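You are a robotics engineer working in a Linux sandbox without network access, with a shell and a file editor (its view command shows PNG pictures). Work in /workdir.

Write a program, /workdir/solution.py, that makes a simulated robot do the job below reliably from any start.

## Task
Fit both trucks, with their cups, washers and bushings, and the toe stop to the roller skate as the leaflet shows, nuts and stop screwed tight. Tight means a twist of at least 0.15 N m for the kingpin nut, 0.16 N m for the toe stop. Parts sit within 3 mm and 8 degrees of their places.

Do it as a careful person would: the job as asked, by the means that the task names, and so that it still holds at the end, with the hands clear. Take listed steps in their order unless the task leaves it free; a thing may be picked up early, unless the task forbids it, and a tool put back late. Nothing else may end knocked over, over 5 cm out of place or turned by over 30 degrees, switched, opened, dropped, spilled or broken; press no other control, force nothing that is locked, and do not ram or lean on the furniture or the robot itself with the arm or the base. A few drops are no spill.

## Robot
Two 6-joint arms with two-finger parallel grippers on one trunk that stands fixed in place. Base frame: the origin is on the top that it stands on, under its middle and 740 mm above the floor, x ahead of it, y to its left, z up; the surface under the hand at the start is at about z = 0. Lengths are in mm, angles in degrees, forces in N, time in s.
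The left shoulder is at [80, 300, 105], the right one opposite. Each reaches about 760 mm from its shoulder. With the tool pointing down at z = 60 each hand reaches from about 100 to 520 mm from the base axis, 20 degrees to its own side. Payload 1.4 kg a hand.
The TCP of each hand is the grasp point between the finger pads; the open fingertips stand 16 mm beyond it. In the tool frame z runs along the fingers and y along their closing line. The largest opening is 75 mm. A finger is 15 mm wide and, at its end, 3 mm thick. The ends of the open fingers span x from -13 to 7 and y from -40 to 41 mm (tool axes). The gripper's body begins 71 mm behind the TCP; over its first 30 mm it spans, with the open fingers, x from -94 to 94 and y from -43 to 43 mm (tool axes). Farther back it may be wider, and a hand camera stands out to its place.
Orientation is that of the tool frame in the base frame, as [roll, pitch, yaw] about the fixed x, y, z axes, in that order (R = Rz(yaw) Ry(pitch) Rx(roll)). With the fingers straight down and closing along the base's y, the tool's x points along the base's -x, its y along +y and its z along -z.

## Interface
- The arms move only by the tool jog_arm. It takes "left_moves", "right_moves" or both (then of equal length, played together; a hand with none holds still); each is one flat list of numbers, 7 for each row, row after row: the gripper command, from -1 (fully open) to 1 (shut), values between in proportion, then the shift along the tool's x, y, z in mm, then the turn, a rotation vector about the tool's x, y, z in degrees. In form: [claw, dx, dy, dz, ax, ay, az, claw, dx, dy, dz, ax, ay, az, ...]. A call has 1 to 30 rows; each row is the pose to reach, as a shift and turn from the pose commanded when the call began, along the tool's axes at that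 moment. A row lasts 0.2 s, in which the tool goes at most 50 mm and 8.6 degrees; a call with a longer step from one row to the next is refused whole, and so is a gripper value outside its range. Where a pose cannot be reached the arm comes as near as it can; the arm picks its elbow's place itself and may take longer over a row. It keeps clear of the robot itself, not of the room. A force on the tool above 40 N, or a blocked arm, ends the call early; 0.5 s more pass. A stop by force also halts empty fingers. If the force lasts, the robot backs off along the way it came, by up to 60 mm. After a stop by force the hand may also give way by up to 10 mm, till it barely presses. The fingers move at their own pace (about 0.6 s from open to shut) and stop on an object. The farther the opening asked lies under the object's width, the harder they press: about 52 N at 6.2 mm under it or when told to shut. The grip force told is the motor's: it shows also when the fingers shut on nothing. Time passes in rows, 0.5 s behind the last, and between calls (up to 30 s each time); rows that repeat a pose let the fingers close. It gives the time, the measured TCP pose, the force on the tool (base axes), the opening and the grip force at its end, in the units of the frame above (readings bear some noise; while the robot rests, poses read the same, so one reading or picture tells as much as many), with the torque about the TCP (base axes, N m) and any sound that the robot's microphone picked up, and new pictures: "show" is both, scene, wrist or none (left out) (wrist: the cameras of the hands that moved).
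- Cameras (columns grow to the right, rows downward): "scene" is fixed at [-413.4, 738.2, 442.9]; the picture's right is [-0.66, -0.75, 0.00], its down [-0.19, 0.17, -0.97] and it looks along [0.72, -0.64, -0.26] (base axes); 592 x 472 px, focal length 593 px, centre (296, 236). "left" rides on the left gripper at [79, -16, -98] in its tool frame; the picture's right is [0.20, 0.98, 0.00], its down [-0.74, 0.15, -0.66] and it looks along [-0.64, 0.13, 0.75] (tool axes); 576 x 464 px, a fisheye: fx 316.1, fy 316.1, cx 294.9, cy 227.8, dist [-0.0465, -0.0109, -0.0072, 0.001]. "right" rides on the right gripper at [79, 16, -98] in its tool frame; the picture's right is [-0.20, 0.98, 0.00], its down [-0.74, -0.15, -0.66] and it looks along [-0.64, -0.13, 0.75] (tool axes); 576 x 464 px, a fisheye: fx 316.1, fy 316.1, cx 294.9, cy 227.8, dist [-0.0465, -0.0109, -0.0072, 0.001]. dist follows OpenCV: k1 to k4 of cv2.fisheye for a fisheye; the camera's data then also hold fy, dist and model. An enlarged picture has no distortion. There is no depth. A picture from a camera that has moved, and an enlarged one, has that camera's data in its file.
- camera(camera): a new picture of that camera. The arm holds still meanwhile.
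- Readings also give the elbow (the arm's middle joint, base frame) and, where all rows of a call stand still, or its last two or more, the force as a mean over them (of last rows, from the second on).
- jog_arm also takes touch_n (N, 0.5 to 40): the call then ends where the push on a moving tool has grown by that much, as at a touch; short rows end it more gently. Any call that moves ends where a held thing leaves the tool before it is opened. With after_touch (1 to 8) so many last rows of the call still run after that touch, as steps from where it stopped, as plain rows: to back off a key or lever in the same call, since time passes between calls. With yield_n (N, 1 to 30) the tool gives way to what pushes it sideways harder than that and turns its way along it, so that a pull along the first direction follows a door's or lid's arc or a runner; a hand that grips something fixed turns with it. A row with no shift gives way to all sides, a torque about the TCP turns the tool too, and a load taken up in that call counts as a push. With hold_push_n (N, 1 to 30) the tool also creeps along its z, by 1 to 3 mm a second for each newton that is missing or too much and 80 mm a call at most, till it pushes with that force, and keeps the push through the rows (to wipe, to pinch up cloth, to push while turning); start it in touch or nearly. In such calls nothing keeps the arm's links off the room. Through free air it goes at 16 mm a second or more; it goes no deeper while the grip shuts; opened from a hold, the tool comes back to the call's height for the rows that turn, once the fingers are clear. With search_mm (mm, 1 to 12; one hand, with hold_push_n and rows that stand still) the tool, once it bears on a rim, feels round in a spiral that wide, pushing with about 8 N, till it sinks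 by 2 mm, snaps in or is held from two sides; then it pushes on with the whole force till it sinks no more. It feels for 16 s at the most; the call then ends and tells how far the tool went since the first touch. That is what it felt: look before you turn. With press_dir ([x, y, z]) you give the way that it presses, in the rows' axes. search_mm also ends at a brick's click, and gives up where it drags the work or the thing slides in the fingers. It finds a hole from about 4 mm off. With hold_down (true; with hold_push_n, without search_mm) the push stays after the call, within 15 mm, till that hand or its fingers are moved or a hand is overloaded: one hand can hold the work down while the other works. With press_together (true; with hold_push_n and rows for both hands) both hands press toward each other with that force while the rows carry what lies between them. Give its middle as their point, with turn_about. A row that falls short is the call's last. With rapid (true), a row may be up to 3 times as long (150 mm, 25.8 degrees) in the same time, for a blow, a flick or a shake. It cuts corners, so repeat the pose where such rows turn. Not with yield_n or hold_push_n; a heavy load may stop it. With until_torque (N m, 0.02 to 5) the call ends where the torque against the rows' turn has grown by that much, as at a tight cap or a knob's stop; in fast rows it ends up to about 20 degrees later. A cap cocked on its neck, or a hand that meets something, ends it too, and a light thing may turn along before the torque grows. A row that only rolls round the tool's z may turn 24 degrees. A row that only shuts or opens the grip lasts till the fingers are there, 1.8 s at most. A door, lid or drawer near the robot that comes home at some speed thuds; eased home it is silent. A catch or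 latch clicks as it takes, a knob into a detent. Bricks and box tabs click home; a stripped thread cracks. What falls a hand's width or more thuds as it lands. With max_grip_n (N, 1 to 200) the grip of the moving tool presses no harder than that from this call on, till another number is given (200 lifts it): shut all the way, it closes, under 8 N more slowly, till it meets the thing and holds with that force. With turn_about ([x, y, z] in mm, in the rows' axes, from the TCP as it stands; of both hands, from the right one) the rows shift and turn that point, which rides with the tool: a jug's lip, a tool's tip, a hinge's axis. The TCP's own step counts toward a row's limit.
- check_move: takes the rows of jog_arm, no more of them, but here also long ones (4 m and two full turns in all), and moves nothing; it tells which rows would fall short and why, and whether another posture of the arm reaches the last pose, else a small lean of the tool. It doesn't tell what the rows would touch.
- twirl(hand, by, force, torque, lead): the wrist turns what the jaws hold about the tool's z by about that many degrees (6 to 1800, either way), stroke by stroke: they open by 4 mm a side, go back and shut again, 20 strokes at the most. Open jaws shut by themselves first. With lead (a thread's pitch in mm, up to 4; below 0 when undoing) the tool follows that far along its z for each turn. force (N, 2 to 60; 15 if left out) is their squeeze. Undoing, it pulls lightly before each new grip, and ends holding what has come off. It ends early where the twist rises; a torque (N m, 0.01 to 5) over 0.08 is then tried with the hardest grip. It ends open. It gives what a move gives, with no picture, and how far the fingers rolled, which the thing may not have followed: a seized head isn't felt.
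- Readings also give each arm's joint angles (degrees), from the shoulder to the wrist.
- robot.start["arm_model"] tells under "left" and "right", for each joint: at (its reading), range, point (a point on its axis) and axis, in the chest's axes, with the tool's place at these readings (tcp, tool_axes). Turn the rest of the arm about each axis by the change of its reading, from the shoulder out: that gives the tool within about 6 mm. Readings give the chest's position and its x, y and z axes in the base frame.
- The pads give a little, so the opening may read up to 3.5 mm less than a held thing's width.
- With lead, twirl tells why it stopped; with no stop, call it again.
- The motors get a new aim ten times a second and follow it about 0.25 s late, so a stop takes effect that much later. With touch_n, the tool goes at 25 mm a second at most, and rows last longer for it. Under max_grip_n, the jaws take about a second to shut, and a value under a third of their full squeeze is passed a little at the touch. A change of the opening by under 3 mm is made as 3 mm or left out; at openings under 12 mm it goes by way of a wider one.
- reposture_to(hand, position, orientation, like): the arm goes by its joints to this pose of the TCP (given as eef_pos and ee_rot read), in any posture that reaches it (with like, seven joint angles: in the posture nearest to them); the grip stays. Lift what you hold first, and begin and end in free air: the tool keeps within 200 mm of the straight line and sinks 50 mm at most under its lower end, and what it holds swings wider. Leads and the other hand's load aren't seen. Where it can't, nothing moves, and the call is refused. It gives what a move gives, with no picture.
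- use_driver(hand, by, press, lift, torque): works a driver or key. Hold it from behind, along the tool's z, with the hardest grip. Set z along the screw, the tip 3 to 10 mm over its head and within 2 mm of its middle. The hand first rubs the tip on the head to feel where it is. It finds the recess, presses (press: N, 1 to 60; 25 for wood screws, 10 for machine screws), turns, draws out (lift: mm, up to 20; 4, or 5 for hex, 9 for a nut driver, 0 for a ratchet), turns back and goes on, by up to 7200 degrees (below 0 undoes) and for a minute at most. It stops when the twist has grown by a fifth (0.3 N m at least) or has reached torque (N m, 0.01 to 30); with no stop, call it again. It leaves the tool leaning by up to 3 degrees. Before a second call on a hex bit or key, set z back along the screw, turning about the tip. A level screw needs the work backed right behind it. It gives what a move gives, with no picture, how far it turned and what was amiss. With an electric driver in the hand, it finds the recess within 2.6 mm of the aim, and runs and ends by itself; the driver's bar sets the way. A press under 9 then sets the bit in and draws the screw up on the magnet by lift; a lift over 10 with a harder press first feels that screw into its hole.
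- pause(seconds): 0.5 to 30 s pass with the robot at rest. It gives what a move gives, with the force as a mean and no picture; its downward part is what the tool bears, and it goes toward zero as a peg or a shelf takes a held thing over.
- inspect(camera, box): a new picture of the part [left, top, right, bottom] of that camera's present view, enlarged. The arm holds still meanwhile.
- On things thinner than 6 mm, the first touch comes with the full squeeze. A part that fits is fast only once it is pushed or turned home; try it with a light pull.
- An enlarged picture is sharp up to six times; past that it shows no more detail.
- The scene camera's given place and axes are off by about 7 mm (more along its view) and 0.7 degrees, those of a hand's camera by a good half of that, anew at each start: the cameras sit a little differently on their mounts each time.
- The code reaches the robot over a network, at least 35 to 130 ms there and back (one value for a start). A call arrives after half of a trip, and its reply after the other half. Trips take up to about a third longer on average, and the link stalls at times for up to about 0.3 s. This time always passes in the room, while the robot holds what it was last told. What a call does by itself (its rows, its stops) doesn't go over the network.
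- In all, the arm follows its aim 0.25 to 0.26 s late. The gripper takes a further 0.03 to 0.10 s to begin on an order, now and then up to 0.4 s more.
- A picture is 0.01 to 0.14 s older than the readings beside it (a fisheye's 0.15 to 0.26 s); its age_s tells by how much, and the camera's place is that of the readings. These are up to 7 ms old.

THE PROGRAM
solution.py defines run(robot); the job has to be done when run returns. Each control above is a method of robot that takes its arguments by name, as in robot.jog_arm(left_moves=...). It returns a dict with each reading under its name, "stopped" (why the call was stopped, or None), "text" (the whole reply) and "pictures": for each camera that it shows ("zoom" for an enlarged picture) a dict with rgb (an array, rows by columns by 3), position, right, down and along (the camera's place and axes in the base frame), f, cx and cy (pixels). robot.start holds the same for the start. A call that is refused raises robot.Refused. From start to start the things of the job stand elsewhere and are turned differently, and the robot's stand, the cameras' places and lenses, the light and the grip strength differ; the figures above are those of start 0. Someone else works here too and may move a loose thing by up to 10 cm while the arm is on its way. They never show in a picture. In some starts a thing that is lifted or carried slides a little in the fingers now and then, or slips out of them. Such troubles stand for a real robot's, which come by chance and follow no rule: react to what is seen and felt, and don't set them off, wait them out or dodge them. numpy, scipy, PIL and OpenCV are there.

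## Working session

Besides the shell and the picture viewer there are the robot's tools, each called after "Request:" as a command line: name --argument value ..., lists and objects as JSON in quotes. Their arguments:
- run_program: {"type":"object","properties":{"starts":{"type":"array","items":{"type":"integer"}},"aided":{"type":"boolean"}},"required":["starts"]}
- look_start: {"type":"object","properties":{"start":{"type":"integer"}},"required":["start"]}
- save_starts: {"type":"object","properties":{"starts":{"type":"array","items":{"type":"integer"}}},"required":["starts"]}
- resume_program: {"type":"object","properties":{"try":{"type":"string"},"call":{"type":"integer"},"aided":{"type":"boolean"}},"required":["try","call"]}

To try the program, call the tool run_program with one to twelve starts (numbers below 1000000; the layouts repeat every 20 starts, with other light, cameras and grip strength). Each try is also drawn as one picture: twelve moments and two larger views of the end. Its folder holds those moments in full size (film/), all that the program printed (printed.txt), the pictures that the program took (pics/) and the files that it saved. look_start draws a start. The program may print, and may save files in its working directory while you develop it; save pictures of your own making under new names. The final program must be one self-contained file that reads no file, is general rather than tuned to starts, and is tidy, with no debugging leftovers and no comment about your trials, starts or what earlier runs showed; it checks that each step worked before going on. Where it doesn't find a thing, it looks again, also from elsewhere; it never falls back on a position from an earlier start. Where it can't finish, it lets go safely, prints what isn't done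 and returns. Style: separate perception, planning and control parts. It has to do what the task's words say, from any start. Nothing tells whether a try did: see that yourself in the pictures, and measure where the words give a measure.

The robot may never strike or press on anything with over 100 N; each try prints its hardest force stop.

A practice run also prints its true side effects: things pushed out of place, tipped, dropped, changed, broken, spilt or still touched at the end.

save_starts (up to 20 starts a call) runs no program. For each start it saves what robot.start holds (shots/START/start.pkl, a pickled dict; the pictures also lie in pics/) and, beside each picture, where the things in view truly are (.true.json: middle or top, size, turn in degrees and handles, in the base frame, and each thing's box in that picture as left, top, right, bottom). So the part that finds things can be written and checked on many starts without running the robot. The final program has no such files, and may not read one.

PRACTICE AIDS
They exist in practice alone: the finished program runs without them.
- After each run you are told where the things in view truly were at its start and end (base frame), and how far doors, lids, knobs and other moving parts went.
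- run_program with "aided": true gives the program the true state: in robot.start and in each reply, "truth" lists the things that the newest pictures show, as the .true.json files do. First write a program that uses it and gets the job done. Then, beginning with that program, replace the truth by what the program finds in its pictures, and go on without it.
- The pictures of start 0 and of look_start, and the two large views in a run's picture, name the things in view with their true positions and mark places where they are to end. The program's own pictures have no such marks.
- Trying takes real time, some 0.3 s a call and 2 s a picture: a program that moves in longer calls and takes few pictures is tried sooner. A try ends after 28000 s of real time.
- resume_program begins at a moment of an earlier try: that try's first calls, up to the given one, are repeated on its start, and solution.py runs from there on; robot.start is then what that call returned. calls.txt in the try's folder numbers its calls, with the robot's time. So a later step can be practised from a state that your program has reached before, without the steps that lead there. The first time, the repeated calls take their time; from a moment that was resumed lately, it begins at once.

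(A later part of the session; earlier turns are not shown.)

Request:
run_program --starts '[60,47,68,69,74,75,77,78,79,61]' --aided true

```text
start 60: the program ran to its end; ended at 20 s after 22 calls; force stops 0; side effects: none; picture: runs/019_start60/film.png
truly, at the start (base frame, mm): cushion washer middle [223.0, 263.0, 23.0], turned -90.0 degrees; yellow bushing middle [180.0, 357.0, 6.0], turned -21.0 degrees; skate truck middle [394.0, 330.0, 26.0], turned -112.0 degrees; cushion washer middle [223.0, 318.0, 23.0], turned -90.0 degrees; pivot cup middle [263.0, -193.0, 20.0], turned 8.0 degrees; cushion washer middle [223.0, -227.0, 23.0], turned -90.0 degrees; yellow bushing middle [177.0, -79.0, 11.0], turned -91.0 degrees; skate truck middle [400.0, -317.0, 21.0], turned 60.0 degrees; yellow bushing middle [289.0, -229.0, 18.0], turned -14.0 degrees; cushion washer middle [223.0, -282.0, 23.0], turned -90.0 degrees; kingpin nut middle [219.0, 221.0, 18.0], turned 142.0 degrees; kingpin nut middle [179.0, 272.0, 11.0], turned -116.0 degrees; toe stop middle [183.0, -171.0, 19.0], turned -94.0 degrees; right wheel of the rear truck middle [443.0, 304.0, 39.0], turned to -8.9 degrees (shut 0.0, open 360.0); right wheel of the front truck middle [354.0, -289.0, 40.0], turned to -16.0 degrees (shut 0.0, open 360.0); left wheel of the rear truck middle [341.0, 345.0, 39.0], turned to -8.9 degrees (shut 0.0, open 360.0)
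truly, at the end (base frame, mm): pivot cup middle [199.0, -3.0, 20.0], turned 143.0 degrees; cushion washer middle [223.0, 263.0, 23.0], turned -90.0 degrees; yellow bushing middle [180.0, 357.0, 6.0], turned -21.0 degrees; skate truck middle [394.0, 330.0, 26.0], turned -112.0 degrees; yellow bushing middle [227.0, 88.0, 18.0], turned 8.0 degrees; cushion washer middle [223.0, 318.0, 23.0], turned -90.0 degrees; pivot cup middle [263.0, -193.0, 20.0], turned 8.0 degrees; cushion washer middle [223.0, -227.0, 23.0], turned -90.0 degrees; yellow bushing middle [177.0, -79.0, 11.0], turned -91.0 degrees; skate truck middle [400.0, -317.0, 21.0], turned 60.0 degrees; yellow bushing middle [289.0, -229.0, 18.0], turned -14.0 degrees; cushion washer middle [223.0, -282.0, 23.0], turned -90.0 degrees; kingpin nut middle [219.0, 221.0, 18.0], turned 142.0 degrees; kingpin nut middle [179.0, 272.0, 11.0], turned -116.0 degrees; toe stop middle [183.0, -171.0, 19.0], turned -94.0 degrees; left wheel of the rear truck middle [341.0, 345.0, 39.0], turned to -8.9 degrees (shut 0.0, open 360.0)
truly, parts that move: right wheel of the rear truck turns from 0 (shut) to 360 (open) degrees: -8.9 at the start, -8.9 to -8.9 on the way, -8.9 at the end; right wheel of the front truck turns from 0 (shut) to 360 (open) degrees: -16 at the start, -16 to -16 on the way, -16 at the end; left wheel of the rear truck turns from 0 (shut) to 360 (open) degrees: -8.9 at the start, -8.9 to -8.9 on the way, -8.9 at the end; left wheel of the front truck turns from 0 (shut) to 360 (open) degrees: -38.6 at the start, -38.6 to -38.6 on the way, -38.6 at the end

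start 47: the program ran to its end; ended at 20 s after 25 calls; force stops 0; side effects: none; picture: runs/019_start47/film.png
truly, at the start (base frame, mm): pivot cup middle [251.0, 269.0, 20.0], turned 79.0 degrees; cushion washer middle [223.0, 363.0, 23.0], turned -90.0 degrees; yellow bushing middle [239.0, 308.0, 18.0], turned 112.0 degrees; skate truck middle [371.0, 423.0, 26.0], turned 83.0 degrees; yellow bushing middle [291.0, 472.0, 10.0], turned -16.0 degrees; cushion washer middle [223.0, 418.0, 23.0], turned -90.0 degrees; pivot cup middle [191.0, -68.0, 20.0], turned 32.0 degrees; cushion washer middle [223.0, -127.0, 23.0], turned -90.0 degrees; yellow bushing middle [169.0, 41.0, 10.0], turned 80.0 degrees; skate truck middle [391.0, -176.0, 26.0], turned -87.0 degrees; yellow bushing middle [478.0, -120.0, 6.0], turned -107.0 degrees; cushion washer middle [223.0, -182.0, 23.0], turned -90.0 degrees; kingpin nut middle [175.0, 96.0, 10.0], turned -81.0 degrees; toe stop middle [280.0, -139.0, 31.0], turned 135.0 degrees; left wheel of the rear truck middle [426.0, 421.0, 39.0], turned to -1.0 degrees (shut 0.0, open 360.0); right wheel of the front truck middle [446.0, -180.0, 39.0], turned to -7.5 degrees (shut 0.0, open 360.0)
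truly, at the end (base frame, mm): pivot cup middle [251.0, 269.0, 20.0], turned 79.0 degrees; cushion washer middle [223.0, 363.0, 23.0], turned -90.0 degrees; yellow bushing middle [239.0, 308.0, 18.0], turned 112.0 degrees; skate truck middle [371.0, 423.0, 26.0], turned 83.0 degrees; yellow bushing middle [291.0, 472.0, 10.0], turned -16.0 degrees; cushion washer middle [223.0, 418.0, 23.0], turned -90.0 degrees; pivot cup middle [191.0, -68.0, 20.0], turned 32.0 degrees; cushion washer middle [223.0, -127.0, 23.0], turned -90.0 degrees; yellow bushing middle [169.0, 41.0, 10.0], turned 80.0 degrees; skate truck middle [391.0, -176.0, 26.0], turned -87.0 degrees; yellow bushing middle [478.0, -120.0, 6.0], turned -107.0 degrees; cushion washer middle [223.0, -182.0, 23.0], turned -90.0 degrees; kingpin nut middle [209.0, 202.0, 18.0], turned 85.0 degrees; kingpin nut middle [175.0, 96.0, 10.0], turned -81.0 degrees; toe stop middle [280.0, -139.0, 31.0], turned 135.0 degrees; roller skate middle [318.0, 115.0, 132.0], turned -90.0 degrees
truly, parts that move: left wheel of the rear truck turns from 0 (shut) to 360 (open) degrees: -1 at the start, -1 to -1 on the way, -1 at the end; right wheel of the front truck turns from 0 (shut) to 360 (open) degrees: -7.5 at the start, -7.5 to -7.5 on the way, -7.5 at the end; left wheel of the front truck turns from 0 (shut) to 360 (open) degrees: -7.4 at the start, -7.4 to -7.4 on the way, -7.4 at the end

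start 68: the program ran to its end; ended at 25 s after 25 calls; force stops 0; side effects: none; picture: runs/019_start68/film.png
truly, at the start (base frame, mm): pivot cup middle [222.0, 8.0, 20.0], turned -128.0 degrees; cushion washer middle [223.0, 263.0, 23.0], turned -90.0 degrees; yellow bushing middle [271.0, 263.0, 18.0], turned -90.0 degrees; skate truck middle [399.0, 339.0, 22.0], turned -9.0 degrees; cushion washer middle [223.0, 318.0, 23.0], turned -90.0 degrees; pivot cup middle [189.0, -93.0, 20.0], turned 75.0 degrees; cushion washer middle [223.0, -227.0, 23.0], turned -90.0 degrees; yellow bushing middle [405.0, -309.0, 18.0], turned 97.0 degrees; skate truck middle [363.0, -227.0, 32.0], turned -90.0 degrees; yellow bushing middle [304.0, -287.0, 18.0], turned -90.0 degrees; cushion washer middle [223.0, -282.0, 23.0], turned -90.0 degrees; kingpin nut middle [178.0, 115.0, 11.0], turned -136.0 degrees; kingpin nut middle [204.0, 54.0, 18.0], turned 58.0 degrees; toe stop middle [179.0, -151.0, 19.0], turned 69.0 degrees; left wheel of the rear truck middle [397.0, 285.0, 40.0], turned to -29.4 degrees (shut 0.0, open 360.0); right wheel of the front truck middle [418.0, -238.0, 42.0], turned to -0.0 degrees (shut 0.0, open 360.0)
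truly, at the end (base frame, mm): pivot cup middle [222.0, 8.0, 20.0], turned -128.0 degrees; cushion washer middle [223.0, 263.0, 23.0], turned -90.0 degrees; yellow bushing middle [271.0, 263.0, 18.0], turned -90.0 degrees; skate truck middle [399.0, 339.0, 22.0], turned -9.0 degrees; yellow bushing middle [179.0, 335.0, 11.0], turned 76.0 degrees; cushion washer middle [223.0, 318.0, 23.0], turned -90.0 degrees; pivot cup middle [189.0, -93.0, 20.0], turned 75.0 degrees; cushion washer middle [223.0, -227.0, 23.0], turned -90.0 degrees; yellow bushing middle [405.0, -309.0, 18.0], turned 97.0 degrees; skate truck middle [363.0, -227.0, 32.0], turned -90.0 degrees; yellow bushing middle [304.0, -287.0, 18.0], turned -90.0 degrees; cushion washer middle [223.0, -282.0, 23.0], turned -90.0 degrees; kingpin nut middle [178.0, 115.0, 11.0], turned -136.0 degrees; kingpin nut middle [204.0, 54.0, 18.0], turned 58.0 degrees; toe stop middle [179.0, -151.0, 19.0], turned 69.0 degrees; left wheel of the front truck middle [308.0, -238.0, 42.0], turned to -0.0 degrees (shut 0.0, open 360.0)
truly, parts that move: left wheel of the rear truck turns from 0 (shut) to 360 (open) degrees: -29.4 at the start, -29.4 to -29.4 on the way, -29.4 at the end; right wheel of the front truck turns from 0 (shut) to 360 (open) degrees: -0 at the start, -0 to -0 on the way, -0 at the end; left wheel of the front truck turns from 0 (shut) to 360 (open) degrees: -0 at the start, -0 to -0 on the way, -0 at the end

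start 69: the program ran to its end; ended at 25 s after 25 calls; force stops 0; side effects: none; picture: runs/019_start69/film.png
truly, at the start (base frame, mm): pivot cup middle [329.0, -133.0, 20.0], turned -8.0 degrees; cushion washer middle [273.0, 313.0, 23.0], turned -90.0 degrees; yellow bushing middle [228.0, 318.0, 11.0], turned -157.0 degrees; skate truck middle [413.0, 303.0, 32.0], turned 90.0 degrees; yellow bushing middle [321.0, 368.0, 18.0], turned -90.0 degrees; cushion washer middle [273.0, 368.0, 23.0], turned -90.0 degrees; pivot cup middle [255.0, 180.0, 20.0], turned -15.0 degrees; cushion washer middle [273.0, -177.0, 23.0], turned -90.0 degrees; yellow bushing middle [321.0, -177.0, 18.0], turned -90.0 degrees; skate truck middle [450.0, -213.0, 26.0], turned -72.0 degrees; yellow bushing middle [321.0, -232.0, 18.0], turned -90.0 degrees; cushion washer middle [273.0, -232.0, 23.0], turned -90.0 degrees; kingpin nut middle [312.0, 317.0, 18.0], turned 156.0 degrees; kingpin nut middle [241.0, 82.0, 18.0], turned -103.0 degrees; toe stop middle [245.0, -84.0, 31.0], turned -172.0 degrees; right wheel of the rear truck middle [358.0, 314.0, 42.0], turned to -0.0 degrees (shut 0.0, open 360.0)
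truly, at the end (base frame, mm): pivot cup middle [329.0, -133.0, 20.0], turned -8.0 degrees; cushion washer middle [273.0, 313.0, 23.0], turned -90.0 degrees; yellow bushing middle [228.0, 318.0, 11.0], turned -157.0 degrees; skate truck middle [413.0, 303.0, 32.0], turned 90.0 degrees; yellow bushing middle [321.0, 368.0, 18.0], turned -90.0 degrees; cushion washer middle [273.0, 368.0, 23.0], turned -90.0 degrees; pivot cup middle [255.0, 180.0, 20.0], turned -15.0 degrees; cushion washer middle [273.0, -177.0, 23.0], turned -90.0 degrees; yellow bushing middle [321.0, -177.0, 18.0], turned -90.0 degrees; skate truck middle [450.0, -213.0, 26.0], turned -72.0 degrees; yellow bushing middle [321.0, -232.0, 18.0], turned -90.0 degrees; cushion washer middle [273.0, -232.0, 23.0], turned -90.0 degrees; kingpin nut middle [312.0, 317.0, 18.0], turned 156.0 degrees; kingpin nut middle [241.0, 82.0, 18.0], turned -103.0 degrees; toe stop middle [245.0, -84.0, 31.0], turned -172.0 degrees; right wheel of the rear truck middle [358.0, 314.0, 42.0], turned to -0.0 degrees (shut 0.0, open 360.0)
truly, parts that move: right wheel of the rear truck turns from 0 (shut) to 360 (open) degrees: -0 at the start, -0 to -0 on the way, -0 at the end; left wheel of the front truck turns from 0 (shut) to 360 (open) degrees: -7.3 at the start, -7.3 to -7.3 on the way, -7.3 at the end

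start 74: the program ran to its end; ended at 21 s after 26 calls; force stops 0; side effects: none; picture: runs/019_start74/film.png
truly, at the start (base frame, mm): pivot cup middle [285.0, -4.0, 20.0], turned -73.0 degrees; cushion washer middle [273.0, 163.0, 23.0], turned -90.0 degrees; yellow bushing middle [280.0, -55.0, 18.0], turned 29.0 degrees; skate truck middle [442.0, 205.0, 26.0], turned 88.0 degrees; yellow bushing middle [338.0, 265.0, 10.0], turned 166.0 degrees; cushion washer middle [273.0, 218.0, 23.0], turned -90.0 degrees; pivot cup middle [284.0, -119.0, 20.0], turned -22.0 degrees; cushion washer middle [273.0, -327.0, 23.0], turned -90.0 degrees; yellow bushing middle [384.0, -411.0, 18.0], turned 114.0 degrees; skate truck middle [451.0, -337.0, 26.0], turned -10.0 degrees; yellow bushing middle [218.0, -301.0, 10.0], turned 78.0 degrees; cushion washer middle [273.0, -382.0, 23.0], turned -90.0 degrees; kingpin nut middle [224.0, -189.0, 10.0], turned 89.0 degrees; kingpin nut middle [268.0, 98.0, 18.0], turned -90.0 degrees; toe stop middle [273.0, -257.0, 35.0], turned -90.0 degrees; right wheel of the front truck middle [466.0, -284.0, 39.0], turned to -7.4 degrees (shut 0.0, open 360.0)
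truly, at the end (base frame, mm): pivot cup middle [285.0, -4.0, 20.0], turned -73.0 degrees; cushion washer middle [273.0, 163.0, 23.0], turned -90.0 degrees; yellow bushing middle [280.0, -55.0, 18.0], turned 29.0 degrees; skate truck middle [442.0, 205.0, 26.0], turned 88.0 degrees; yellow bushing middle [338.0, 265.0, 10.0], turned 166.0 degrees; cushion washer middle [273.0, 218.0, 23.0], turned -90.0 degrees; pivot cup middle [284.0, -119.0, 20.0], turned -22.0 degrees; cushion washer middle [273.0, -327.0, 23.0], turned -90.0 degrees; yellow bushing middle [384.0, -411.0, 18.0], turned 114.0 degrees; skate truck middle [451.0, -337.0, 26.0], turned -10.0 degrees; yellow bushing middle [218.0, -301.0, 10.0], turned 78.0 degrees; cushion washer middle [273.0, -382.0, 23.0], turned -90.0 degrees; kingpin nut middle [224.0, -189.0, 10.0], turned 89.0 degrees; kingpin nut middle [268.0, 98.0, 18.0], turned -90.0 degrees; toe stop middle [273.0, -257.0, 35.0], turned -90.0 degrees; right wheel of the rear truck middle [387.0, 212.0, 39.0], turned to -8.3 degrees (shut 0.0, open 360.0)
truly, parts that move: right wheel of the front truck turns from 0 (shut) to 360 (open) degrees: -7.4 at the start, -7.4 to -7.4 on the way, -7.4 at the end; right wheel of the rear truck turns from 0 (shut) to 360 (open) degrees: -8.3 at the start, -8.3 to -8.3 on the way, -8.3 at the end

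start 75: the program ran to its end; ended at 21 s after 24 calls; force stops 0; side effects: none; picture: runs/019_start75/film.png
truly, at the start (base frame, mm): pivot cup middle [209.0, 73.0, 20.0], turned -150.0 degrees; cushion washer middle [223.0, 213.0, 23.0], turned -90.0 degrees; yellow bushing middle [170.0, 305.0, 10.0], turned 69.0 degrees; skate truck middle [403.0, 283.0, 26.0], turned -108.0 degrees; yellow bushing middle [268.0, 135.0, 18.0], turned -12.0 degrees; cushion washer middle [223.0, 268.0, 23.0], turned -90.0 degrees; pivot cup middle [295.0, -289.0, 20.0], turned 53.0 degrees; cushion washer middle [223.0, -277.0, 23.0], turned -90.0 degrees; yellow bushing middle [266.0, -174.0, 18.0], turned 147.0 degrees; skate truck middle [366.0, -341.0, 26.0], turned -87.0 degrees; yellow bushing middle [265.0, -218.0, 18.0], turned -44.0 degrees; cushion washer middle [223.0, -332.0, 23.0], turned -90.0 degrees; kingpin nut middle [204.0, 146.0, 18.0], turned -162.0 degrees; kingpin nut middle [199.0, -27.0, 18.0], turned 89.0 degrees; toe stop middle [124.0, -198.0, 19.0], turned -170.0 degrees; left wheel of the rear truck middle [349.0, 296.0, 39.0], turned to -10.7 degrees (shut 0.0, open 360.0)
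truly, at the end (base frame, mm): pivot cup middle [209.0, 73.0, 20.0], turned -150.0 degrees; cushion washer middle [223.0, 213.0, 23.0], turned -90.0 degrees; yellow bushing middle [170.0, 305.0, 10.0], turned 69.0 degrees; skate truck middle [403.0, 283.0, 26.0], turned -108.0 degrees; yellow bushing middle [268.0, 135.0, 18.0], turned -12.0 degrees; cushion washer middle [223.0, 268.0, 23.0], turned -90.0 degrees; pivot cup middle [295.0, -289.0, 20.0], turned 53.0 degrees; cushion washer middle [223.0, -277.0, 23.0], turned -90.0 degrees; yellow bushing middle [266.0, -174.0, 18.0], turned 147.0 degrees; skate truck middle [366.0, -341.0, 26.0], turned -87.0 degrees; yellow bushing middle [265.0, -218.0, 18.0], turned -44.0 degrees; cushion washer middle [223.0, -332.0, 23.0], turned -90.0 degrees; kingpin nut middle [204.0, 146.0, 18.0], turned -162.0 degrees; kingpin nut middle [199.0, -27.0, 18.0], turned 89.0 degrees; toe stop middle [124.0, -198.0, 19.0], turned -170.0 degrees; left wheel of the front truck middle [312.0, -348.0, 39.0], turned to -1.0 degrees (shut 0.0, open 360.0)
truly, parts that move: left wheel of the rear truck turns from 0 (shut) to 360 (open) degrees: -10.7 at the start, -10.7 to -10.7 on the way, -10.7 at the end; right wheel of the front truck turns from 0 (shut) to 360 (open) degrees: -1 at the start, -1 to -1 on the way, -1 at the end; left wheel of the front truck turns from 0 (shut) to 360 (open) degrees: -1 at the start, -1 to -1 on the way, -1 at the end

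start 77: the program ran to its end; ended at 20 s after 23 calls; force stops 0; side effects: none; picture: runs/019_start77/film.png
truly, at the start (base frame, mm): pivot cup middle [253.0, 368.0, 7.0], turned -4.0 degrees; cushion washer middle [223.0, 263.0, 23.0], turned -90.0 degrees; yellow bushing middle [209.0, 207.0, 18.0], turned -93.0 degrees; skate truck middle [374.0, 365.0, 21.0], turned -137.0 degrees; cushion washer middle [223.0, 318.0, 23.0], turned -90.0 degrees; pivot cup middle [257.0, 204.0, 20.0], turned 176.0 degrees; cushion washer middle [223.0, -227.0, 23.0], turned -90.0 degrees; yellow bushing middle [373.0, -328.0, 10.0], turned 0.0 degrees; skate truck middle [363.0, -227.0, 32.0], turned -90.0 degrees; yellow bushing middle [309.0, -289.0, 18.0], turned -43.0 degrees; cushion washer middle [223.0, -282.0, 23.0], turned -90.0 degrees; kingpin nut middle [225.0, 22.0, 18.0], turned -121.0 degrees; kingpin nut middle [178.0, -14.0, 11.0], turned 45.0 degrees; toe stop middle [125.0, -155.0, 19.0], turned -8.0 degrees; right wheel of the rear truck middle [408.0, 324.0, 40.0], turned to -20.0 degrees (shut 0.0, open 360.0); right wheel of the front truck middle [418.0, -238.0, 42.0], turned to -0.0 degrees (shut 0.0, open 360.0)
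truly, at the end (base frame, mm): pivot cup middle [253.0, 368.0, 7.0], turned -4.0 degrees; cushion washer middle [223.0, 263.0, 23.0], turned -90.0 degrees; yellow bushing middle [209.0, 207.0, 18.0], turned -93.0 degrees; skate truck middle [374.0, 365.0, 21.0], turned -137.0 degrees; yellow bushing middle [203.0, 99.0, 18.0], turned 99.0 degrees; cushion washer middle [223.0, 318.0, 23.0], turned -90.0 degrees; pivot cup middle [257.0, 204.0, 20.0], turned 176.0 degrees; cushion washer middle [223.0, -227.0, 23.0], turned -90.0 degrees; yellow bushing middle [373.0, -328.0, 10.0], turned 0.0 degrees; skate truck middle [363.0, -227.0, 32.0], turned -90.0 degrees; yellow bushing middle [309.0, -289.0, 18.0], turned -43.0 degrees; cushion washer middle [223.0, -282.0, 23.0], turned -90.0 degrees; kingpin nut middle [225.0, 22.0, 18.0], turned -121.0 degrees; kingpin nut middle [178.0, -14.0, 11.0], turned 45.0 degrees; toe stop middle [125.0, -155.0, 19.0], turned -8.0 degrees; left wheel of the front truck middle [308.0, -238.0, 42.0], turned to -0.0 degrees (shut 0.0, open 360.0)
truly, parts that move: right wheel of the rear truck turns from 0 (shut) to 360 (open) degrees: -20 at the start, -20 to -20 on the way, -20 at the end; right wheel of the front truck turns from 0 (shut) to 360 (open) degrees: -0 at the start, -0 to -0 on the way, -0 at the end; left wheel of the front truck turns from 0 (shut) to 360 (open) degrees: -0 at the start, -0 to -0 on the way, -0 at the end; left wheel of the rear truck turns from 0 (shut) to 360 (open) degrees: -0.3 at the start, -0.3 to -0.3 on the way, -0.3 at the end

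start 78: the program ran to its end; ended at 23 s after 28 calls; force stops 0; side effects: none; picture: runs/019_start78/film.png
truly, at the start (base frame, mm): pivot cup middle [167.0, -113.0, 7.0], turned 91.0 degrees; yellow bushing middle [271.0, 81.0, 18.0], turned 124.0 degrees; skate truck middle [377.0, 243.0, 22.0], turned -1.0 degrees; yellow bushing middle [270.0, 199.0, 18.0], turned -134.0 degrees; cushion washer middle [223.0, 218.0, 23.0], turned -90.0 degrees; pivot cup middle [228.0, -85.0, 20.0], turned -175.0 degrees; cushion washer middle [223.0, -327.0, 23.0], turned -90.0 degrees; yellow bushing middle [178.0, -341.0, 11.0], turned 155.0 degrees; skate truck middle [414.0, -438.0, 21.0], turned 139.0 degrees; yellow bushing middle [366.0, -338.0, 20.0], turned -70.0 degrees; cushion washer middle [223.0, -382.0, 23.0], turned -90.0 degrees; kingpin nut middle [212.0, -193.0, 18.0], turned 68.0 degrees; kingpin nut middle [196.0, 74.0, 18.0], turned 19.0 degrees; toe stop middle [276.0, -331.0, 31.0], turned 44.0 degrees; right wheel of the rear truck middle [387.0, 299.0, 28.0], turned to -4.3 degrees (shut 0.0, open 360.0); left wheel of the rear truck middle [382.0, 190.0, 40.0], turned to -25.5 degrees (shut 0.0, open 360.0)
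truly, at the end (base frame, mm): pivot cup middle [167.0, -113.0, 7.0], turned 91.0 degrees; cushion washer middle [223.0, 163.0, 23.0], turned -90.0 degrees; yellow bushing middle [271.0, 81.0, 18.0], turned 124.0 degrees; skate truck middle [377.0, 243.0, 22.0], turned -1.0 degrees; yellow bushing middle [270.0, 199.0, 18.0], turned -134.0 degrees; cushion washer middle [223.0, 218.0, 23.0], turned -90.0 degrees; pivot cup middle [228.0, -85.0, 20.0], turned -175.0 degrees; cushion washer middle [223.0, -327.0, 23.0], turned -90.0 degrees; yellow bushing middle [178.0, -341.0, 11.0], turned 155.0 degrees; skate truck middle [414.0, -438.0, 21.0], turned 139.0 degrees; yellow bushing middle [366.0, -338.0, 20.0], turned -70.0 degrees; cushion washer middle [223.0, -382.0, 23.0], turned -90.0 degrees; kingpin nut middle [212.0, -193.0, 18.0], turned 68.0 degrees; kingpin nut middle [196.0, 74.0, 18.0], turned 19.0 degrees; toe stop middle [276.0, -331.0, 31.0], turned 44.0 degrees; right wheel of the rear truck middle [387.0, 299.0, 28.0], turned to -4.3 degrees (shut 0.0, open 360.0)
truly, parts that move: right wheel of the rear truck turns from 0 (shut) to 360 (open) degrees: -4.3 at the start, -4.3 to -4.3 on the way, -4.3 at the end; left wheel of the rear truck turns from 0 (shut) to 360 (open) degrees: -25.5 at the start, -25.5 to -25.5 on the way, -25.5 at the end; left wheel of the front truck turns from 0 (shut) to 360 (open) degrees: -29.6 at the start, -29.6 to -29.6 on the way, -29.6 at the end; right wheel of the front truck turns from 0 (shut) to 360 (open) degrees: -11.6 at the start, -11.6 to -11.6 on the way, -11.6 at the end

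start 79: the program ran to its end; ended at 19 s after 18 calls; force stops 0; side effects: none; picture: runs/019_start79/film.png
truly, at the start (base frame, mm): pivot cup middle [155.0, 132.0, 20.0], turned -141.0 degrees; skate truck middle [264.0, 347.0, 27.0], turned 27.0 degrees; yellow bushing middle [234.0, 266.0, 18.0], turned 3.0 degrees; cushion washer middle [173.0, 268.0, 23.0], turned -90.0 degrees; pivot cup middle [161.0, -15.0, 20.0], turned -150.0 degrees; cushion washer middle [173.0, -277.0, 23.0], turned -90.0 degrees; yellow bushing middle [177.0, -93.0, 18.0], turned 107.0 degrees; skate truck middle [392.0, -305.0, 22.0], turned -88.0 degrees; yellow bushing middle [149.0, -235.0, 18.0], turned -166.0 degrees; kingpin nut middle [168.0, 88.0, 18.0], turned -90.0 degrees; toe stop middle [275.0, -283.0, 31.0], turned 113.0 degrees; left wheel of the front truck middle [339.0, -312.0, 40.0], turned to -26.5 degrees (shut 0.0, open 360.0); right wheel of the front truck middle [448.0, -313.0, 28.0], turned to -5.1 degrees (shut 0.0, open 360.0); left wheel of the rear truck middle [301.0, 305.0, 38.0], turned to 18.0 degrees (shut 0.0, open 360.0); skate leaflet middle [523.0, 260.0, 133.0], turned -92.0 degrees; right wheel of the rear truck middle [249.0, 402.0, 28.0], turned to 7.8 degrees (shut 0.0, open 360.0)
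truly, at the end (base frame, mm): pivot cup middle [155.0, 132.0, 20.0], turned -141.0 degrees; cushion washer middle [173.0, 213.0, 23.0], turned -90.0 degrees; yellow bushing middle [224.0, 112.0, 18.0], turned 66.0 degrees; skate truck middle [264.0, 347.0, 27.0], turned 27.0 degrees; yellow bushing middle [234.0, 266.0, 18.0], turned 3.0 degrees; cushion washer middle [173.0, 268.0, 23.0], turned -90.0 degrees; pivot cup middle [161.0, -15.0, 20.0], turned -150.0 degrees; cushion washer middle [173.0, -277.0, 23.0], turned -90.0 degrees; yellow bushing middle [177.0, -93.0, 18.0], turned 107.0 degrees; skate truck middle [392.0, -305.0, 22.0], turned -88.0 degrees; yellow bushing middle [149.0, -235.0, 18.0], turned -166.0 degrees; cushion washer middle [173.0, -332.0, 23.0], turned -90.0 degrees; kingpin nut middle [168.0, 88.0, 18.0], turned -90.0 degrees; kingpin nut middle [225.0, 158.0, 18.0], turned -96.0 degrees; toe stop middle [275.0, -283.0, 31.0], turned 113.0 degrees; left wheel of the rear truck middle [301.0, 305.0, 38.0], turned to 18.0 degrees (shut 0.0, open 360.0)
truly, parts that move: left wheel of the front truck turns from 0 (shut) to 360 (open) degrees: -26.5 at the start, -26.5 to -26.5 on the way, -26.5 at the end; right wheel of the front truck turns from 0 (shut) to 360 (open) degrees: -5.1 at the start, -5.1 to -5.1 on the way, -5.1 at the end; left wheel of the rear truck turns from 0 (shut) to 360 (open) degrees: 18 at the start, 18 to 18 on the way, 18 at the end; right wheel of the rear truck turns from 0 (shut) to 360 (open) degrees: 7.8 at the start, 7.8 to 7.8 on the way, 7.8 at the end

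start 61: the program ran to its end; ended at 24 s after 26 calls; force stops 0; side effects: none; picture: runs/019_start61/film.png
truly, at the start (base frame, mm): cushion washer middle [223.0, 163.0, 23.0], turned -90.0 degrees; skate truck middle [367.0, 247.0, 22.0], turned 63.0 degrees; yellow bushing middle [283.0, 257.0, 12.0], turned -39.0 degrees; cushion washer middle [223.0, 218.0, 23.0], turned -90.0 degrees; pivot cup middle [221.0, -20.0, 20.0], turned 149.0 degrees; cushion washer middle [223.0, -327.0, 23.0], turned -90.0 degrees; yellow bushing middle [229.0, -84.0, 18.0], turned 115.0 degrees; skate truck middle [335.0, -432.0, 21.0], turned 36.0 degrees; yellow bushing middle [271.0, -407.0, 18.0], turned 104.0 degrees; cushion washer middle [223.0, -382.0, 23.0], turned -90.0 degrees; kingpin nut middle [178.0, 52.0, 11.0], turned -39.0 degrees; kingpin nut middle [285.0, 108.0, 18.0], turned -133.0 degrees; toe stop middle [210.0, -179.0, 31.0], turned -100.0 degrees; left wheel of the rear truck middle [417.0, 227.0, 40.0], turned to 2.3 degrees (shut 0.0, open 360.0); right wheel of the rear truck middle [322.0, 281.0, 28.0], turned to 3.6 degrees (shut 0.0, open 360.0); right wheel of the front truck middle [305.0, -387.0, 40.0], turned to -23.2 degrees (shut 0.0, open 360.0)
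truly, at the end (base frame, mm): pivot cup middle [259.0, 50.0, 20.0], turned 34.0 degrees; cushion washer middle [223.0, 163.0, 23.0], turned -90.0 degrees; yellow bushing middle [228.0, 92.0, 18.0], turned 147.0 degrees; skate truck middle [367.0, 247.0, 22.0], turned 63.0 degrees; yellow bushing middle [283.0, 257.0, 12.0], turned -39.0 degrees; cushion washer middle [223.0, 218.0, 23.0], turned -90.0 degrees; pivot cup middle [221.0, -20.0, 20.0], turned 149.0 degrees; cushion washer middle [223.0, -327.0, 23.0], turned -90.0 degrees; yellow bushing middle [229.0, -84.0, 18.0], turned 115.0 degrees; skate truck middle [335.0, -432.0, 21.0], turned 36.0 degrees; yellow bushing middle [271.0, -407.0, 18.0], turned 104.0 degrees; cushion washer middle [223.0, -382.0, 23.0], turned -90.0 degrees; kingpin nut middle [178.0, 52.0, 11.0], turned -39.0 degrees; kingpin nut middle [285.0, 108.0, 18.0], turned -133.0 degrees; toe stop middle [210.0, -179.0, 31.0], turned -100.0 degrees; right wheel of the rear truck middle [322.0, 281.0, 28.0], turned to 3.6 degrees (shut 0.0, open 360.0)
truly, parts that move: left wheel of the rear truck turns from 0 (shut) to 360 (open) degrees: 2.3 at the start, 2.3 to 2.3 on the way, 2.3 at the end; right wheel of the rear truck turns from 0 (shut) to 360 (open) degrees: 3.6 at the start, 3.6 to 3.6 on the way, 3.6 at the end; right wheel of the front truck turns from 0 (shut) to 360 (open) degrees: -23.2 at the start, -23.2 to -23.2 on the way, -23.2 at the end; left wheel of the front truck turns from 0 (shut) to 360 (open) degrees: -7 at the start, -7 to -7 on the way, -7 at the end
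```

```bash
cd /workdir && tail -30 runs/019_start60/notes.txt && wc -l src/*.py && cat mk.sh
```

```text
[11 5s 38]  found 0.71 bus(-91.7,70.9,18.1) t3 (-6) TRUE bus(1,-1,-0) t0
[12 5s 40]  found 0.55 nut(-139.7,254.8,13.2) t53 (8) TRUE nut(1,-1,-2) t53
[13 5s 43]  found 0.61 nut(-100.6,204.3,19.9) t2 (8) TRUE nut(2,-1,-2) t0
[14 5s 45]  reject 0.29 cup(157.8,65.9,9.8) t38 (0) TRUE bus(-249,4,8) t0
[15 5s 51]  reject 0.16 cup(-125.7,172.3,7.5) t85 (0) TRUE nut(27,31,11) t0
[16 5s 53]  found 0.74 was(-95.1,-244.8,23.7) t0 (0) TRUE was(0,-0,-1) t0
[17 5s 54]  found 0.73 was(-95.0,-300.1,23.5) t0 (0) TRUE was(-0,0,-0) t0
[18 5s 61]  found 0.53 tru(75.2,-345.0,16.4) t29 (0) TRUE tru(1,-0,-2) t30
[19 5s 66]  reject 0.32 toe(-135.0,-187.9,33.5) t179 (0) TRUE toe(-0,-1,-15) t0
[20 5s 68]  found 0.65 bus(-29.6,-246.9,19.5) t2 (-8) TRUE bus(1,-0,-1) t0
[21 5s 70]  found 0.71 cup(-54.1,-210.1,19.6) t1 (0) TRUE cup(-1,-1,0) t0
[22 5s 73]  reject 0.25 cup(35.8,-60.0,32.4) t52 (0) TRUE cup(-155,39,-12) t0
[22 5s 73] BOARD (319.6,19.2) (79.4,-16.7,-97.3) (79.2,16.5,-104.4)
[22 5s 73] CRASH Traceback (most recent call last):
  File "solution.py", line 2465, in run
    try: _run(Rec(robot));note('END')
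         ~~~~^^^^^^^^^^^^
  File "solution.py", line 2347, in run
    fitter.scout.search(lambda: fitter.world.missing(*KIT) <= 0, 14)
    ~~~~~~~~~~~~~~~~~~~^^^^^^^^^^^^^^^^^^^^^^^^^^^^^^^^^^^^^^^^^^^^^
  File "solution.py", line 1911, in search
    self.rig.travel(arm, q, WIDE_OPEN)
    ~~~~~~~~~~~~~~~^^^^^^^^^^^^^^^^^^^
  File "solution.py", line 1798, in travel
    space = self.planner.space(arm, gap, other=self.world.other(arm).q, clutter=np.clip(level - 3, 35, CLUTTER))
  File "solution.py", line 1509, in space
    obstacles = FIXTURES + [slab(ORIGIN, (-700, -900, -50), (500, 900, clutter))] * (clutter > 0)
                           ~~~~~~~~~~~~~~~~~~~~~~~~~~~~~~~~~~~~~~~~~~~~~~~~~~~~~~~^~~~~~~~~~~~~~~
TypeError: can't multiply sequence by non-int of type 'numpy.bool'

   258 src/a_geometry.py
   125 src/b_shapes.py
   271 src/c_robot.py
   296 src/d_fit.py
   174 src/e_world.py
   162 src/e_x_spot.py
   108 src/f_space.py
   328 src/g_plan.py
   135 src/h_rig.py
   139 src/i_scout.py
   358 src/j_job.py
  2354 total
cat src/*.py dev/rec.py dev/hooks.py "$@" dev/trace.py > solution.py
```

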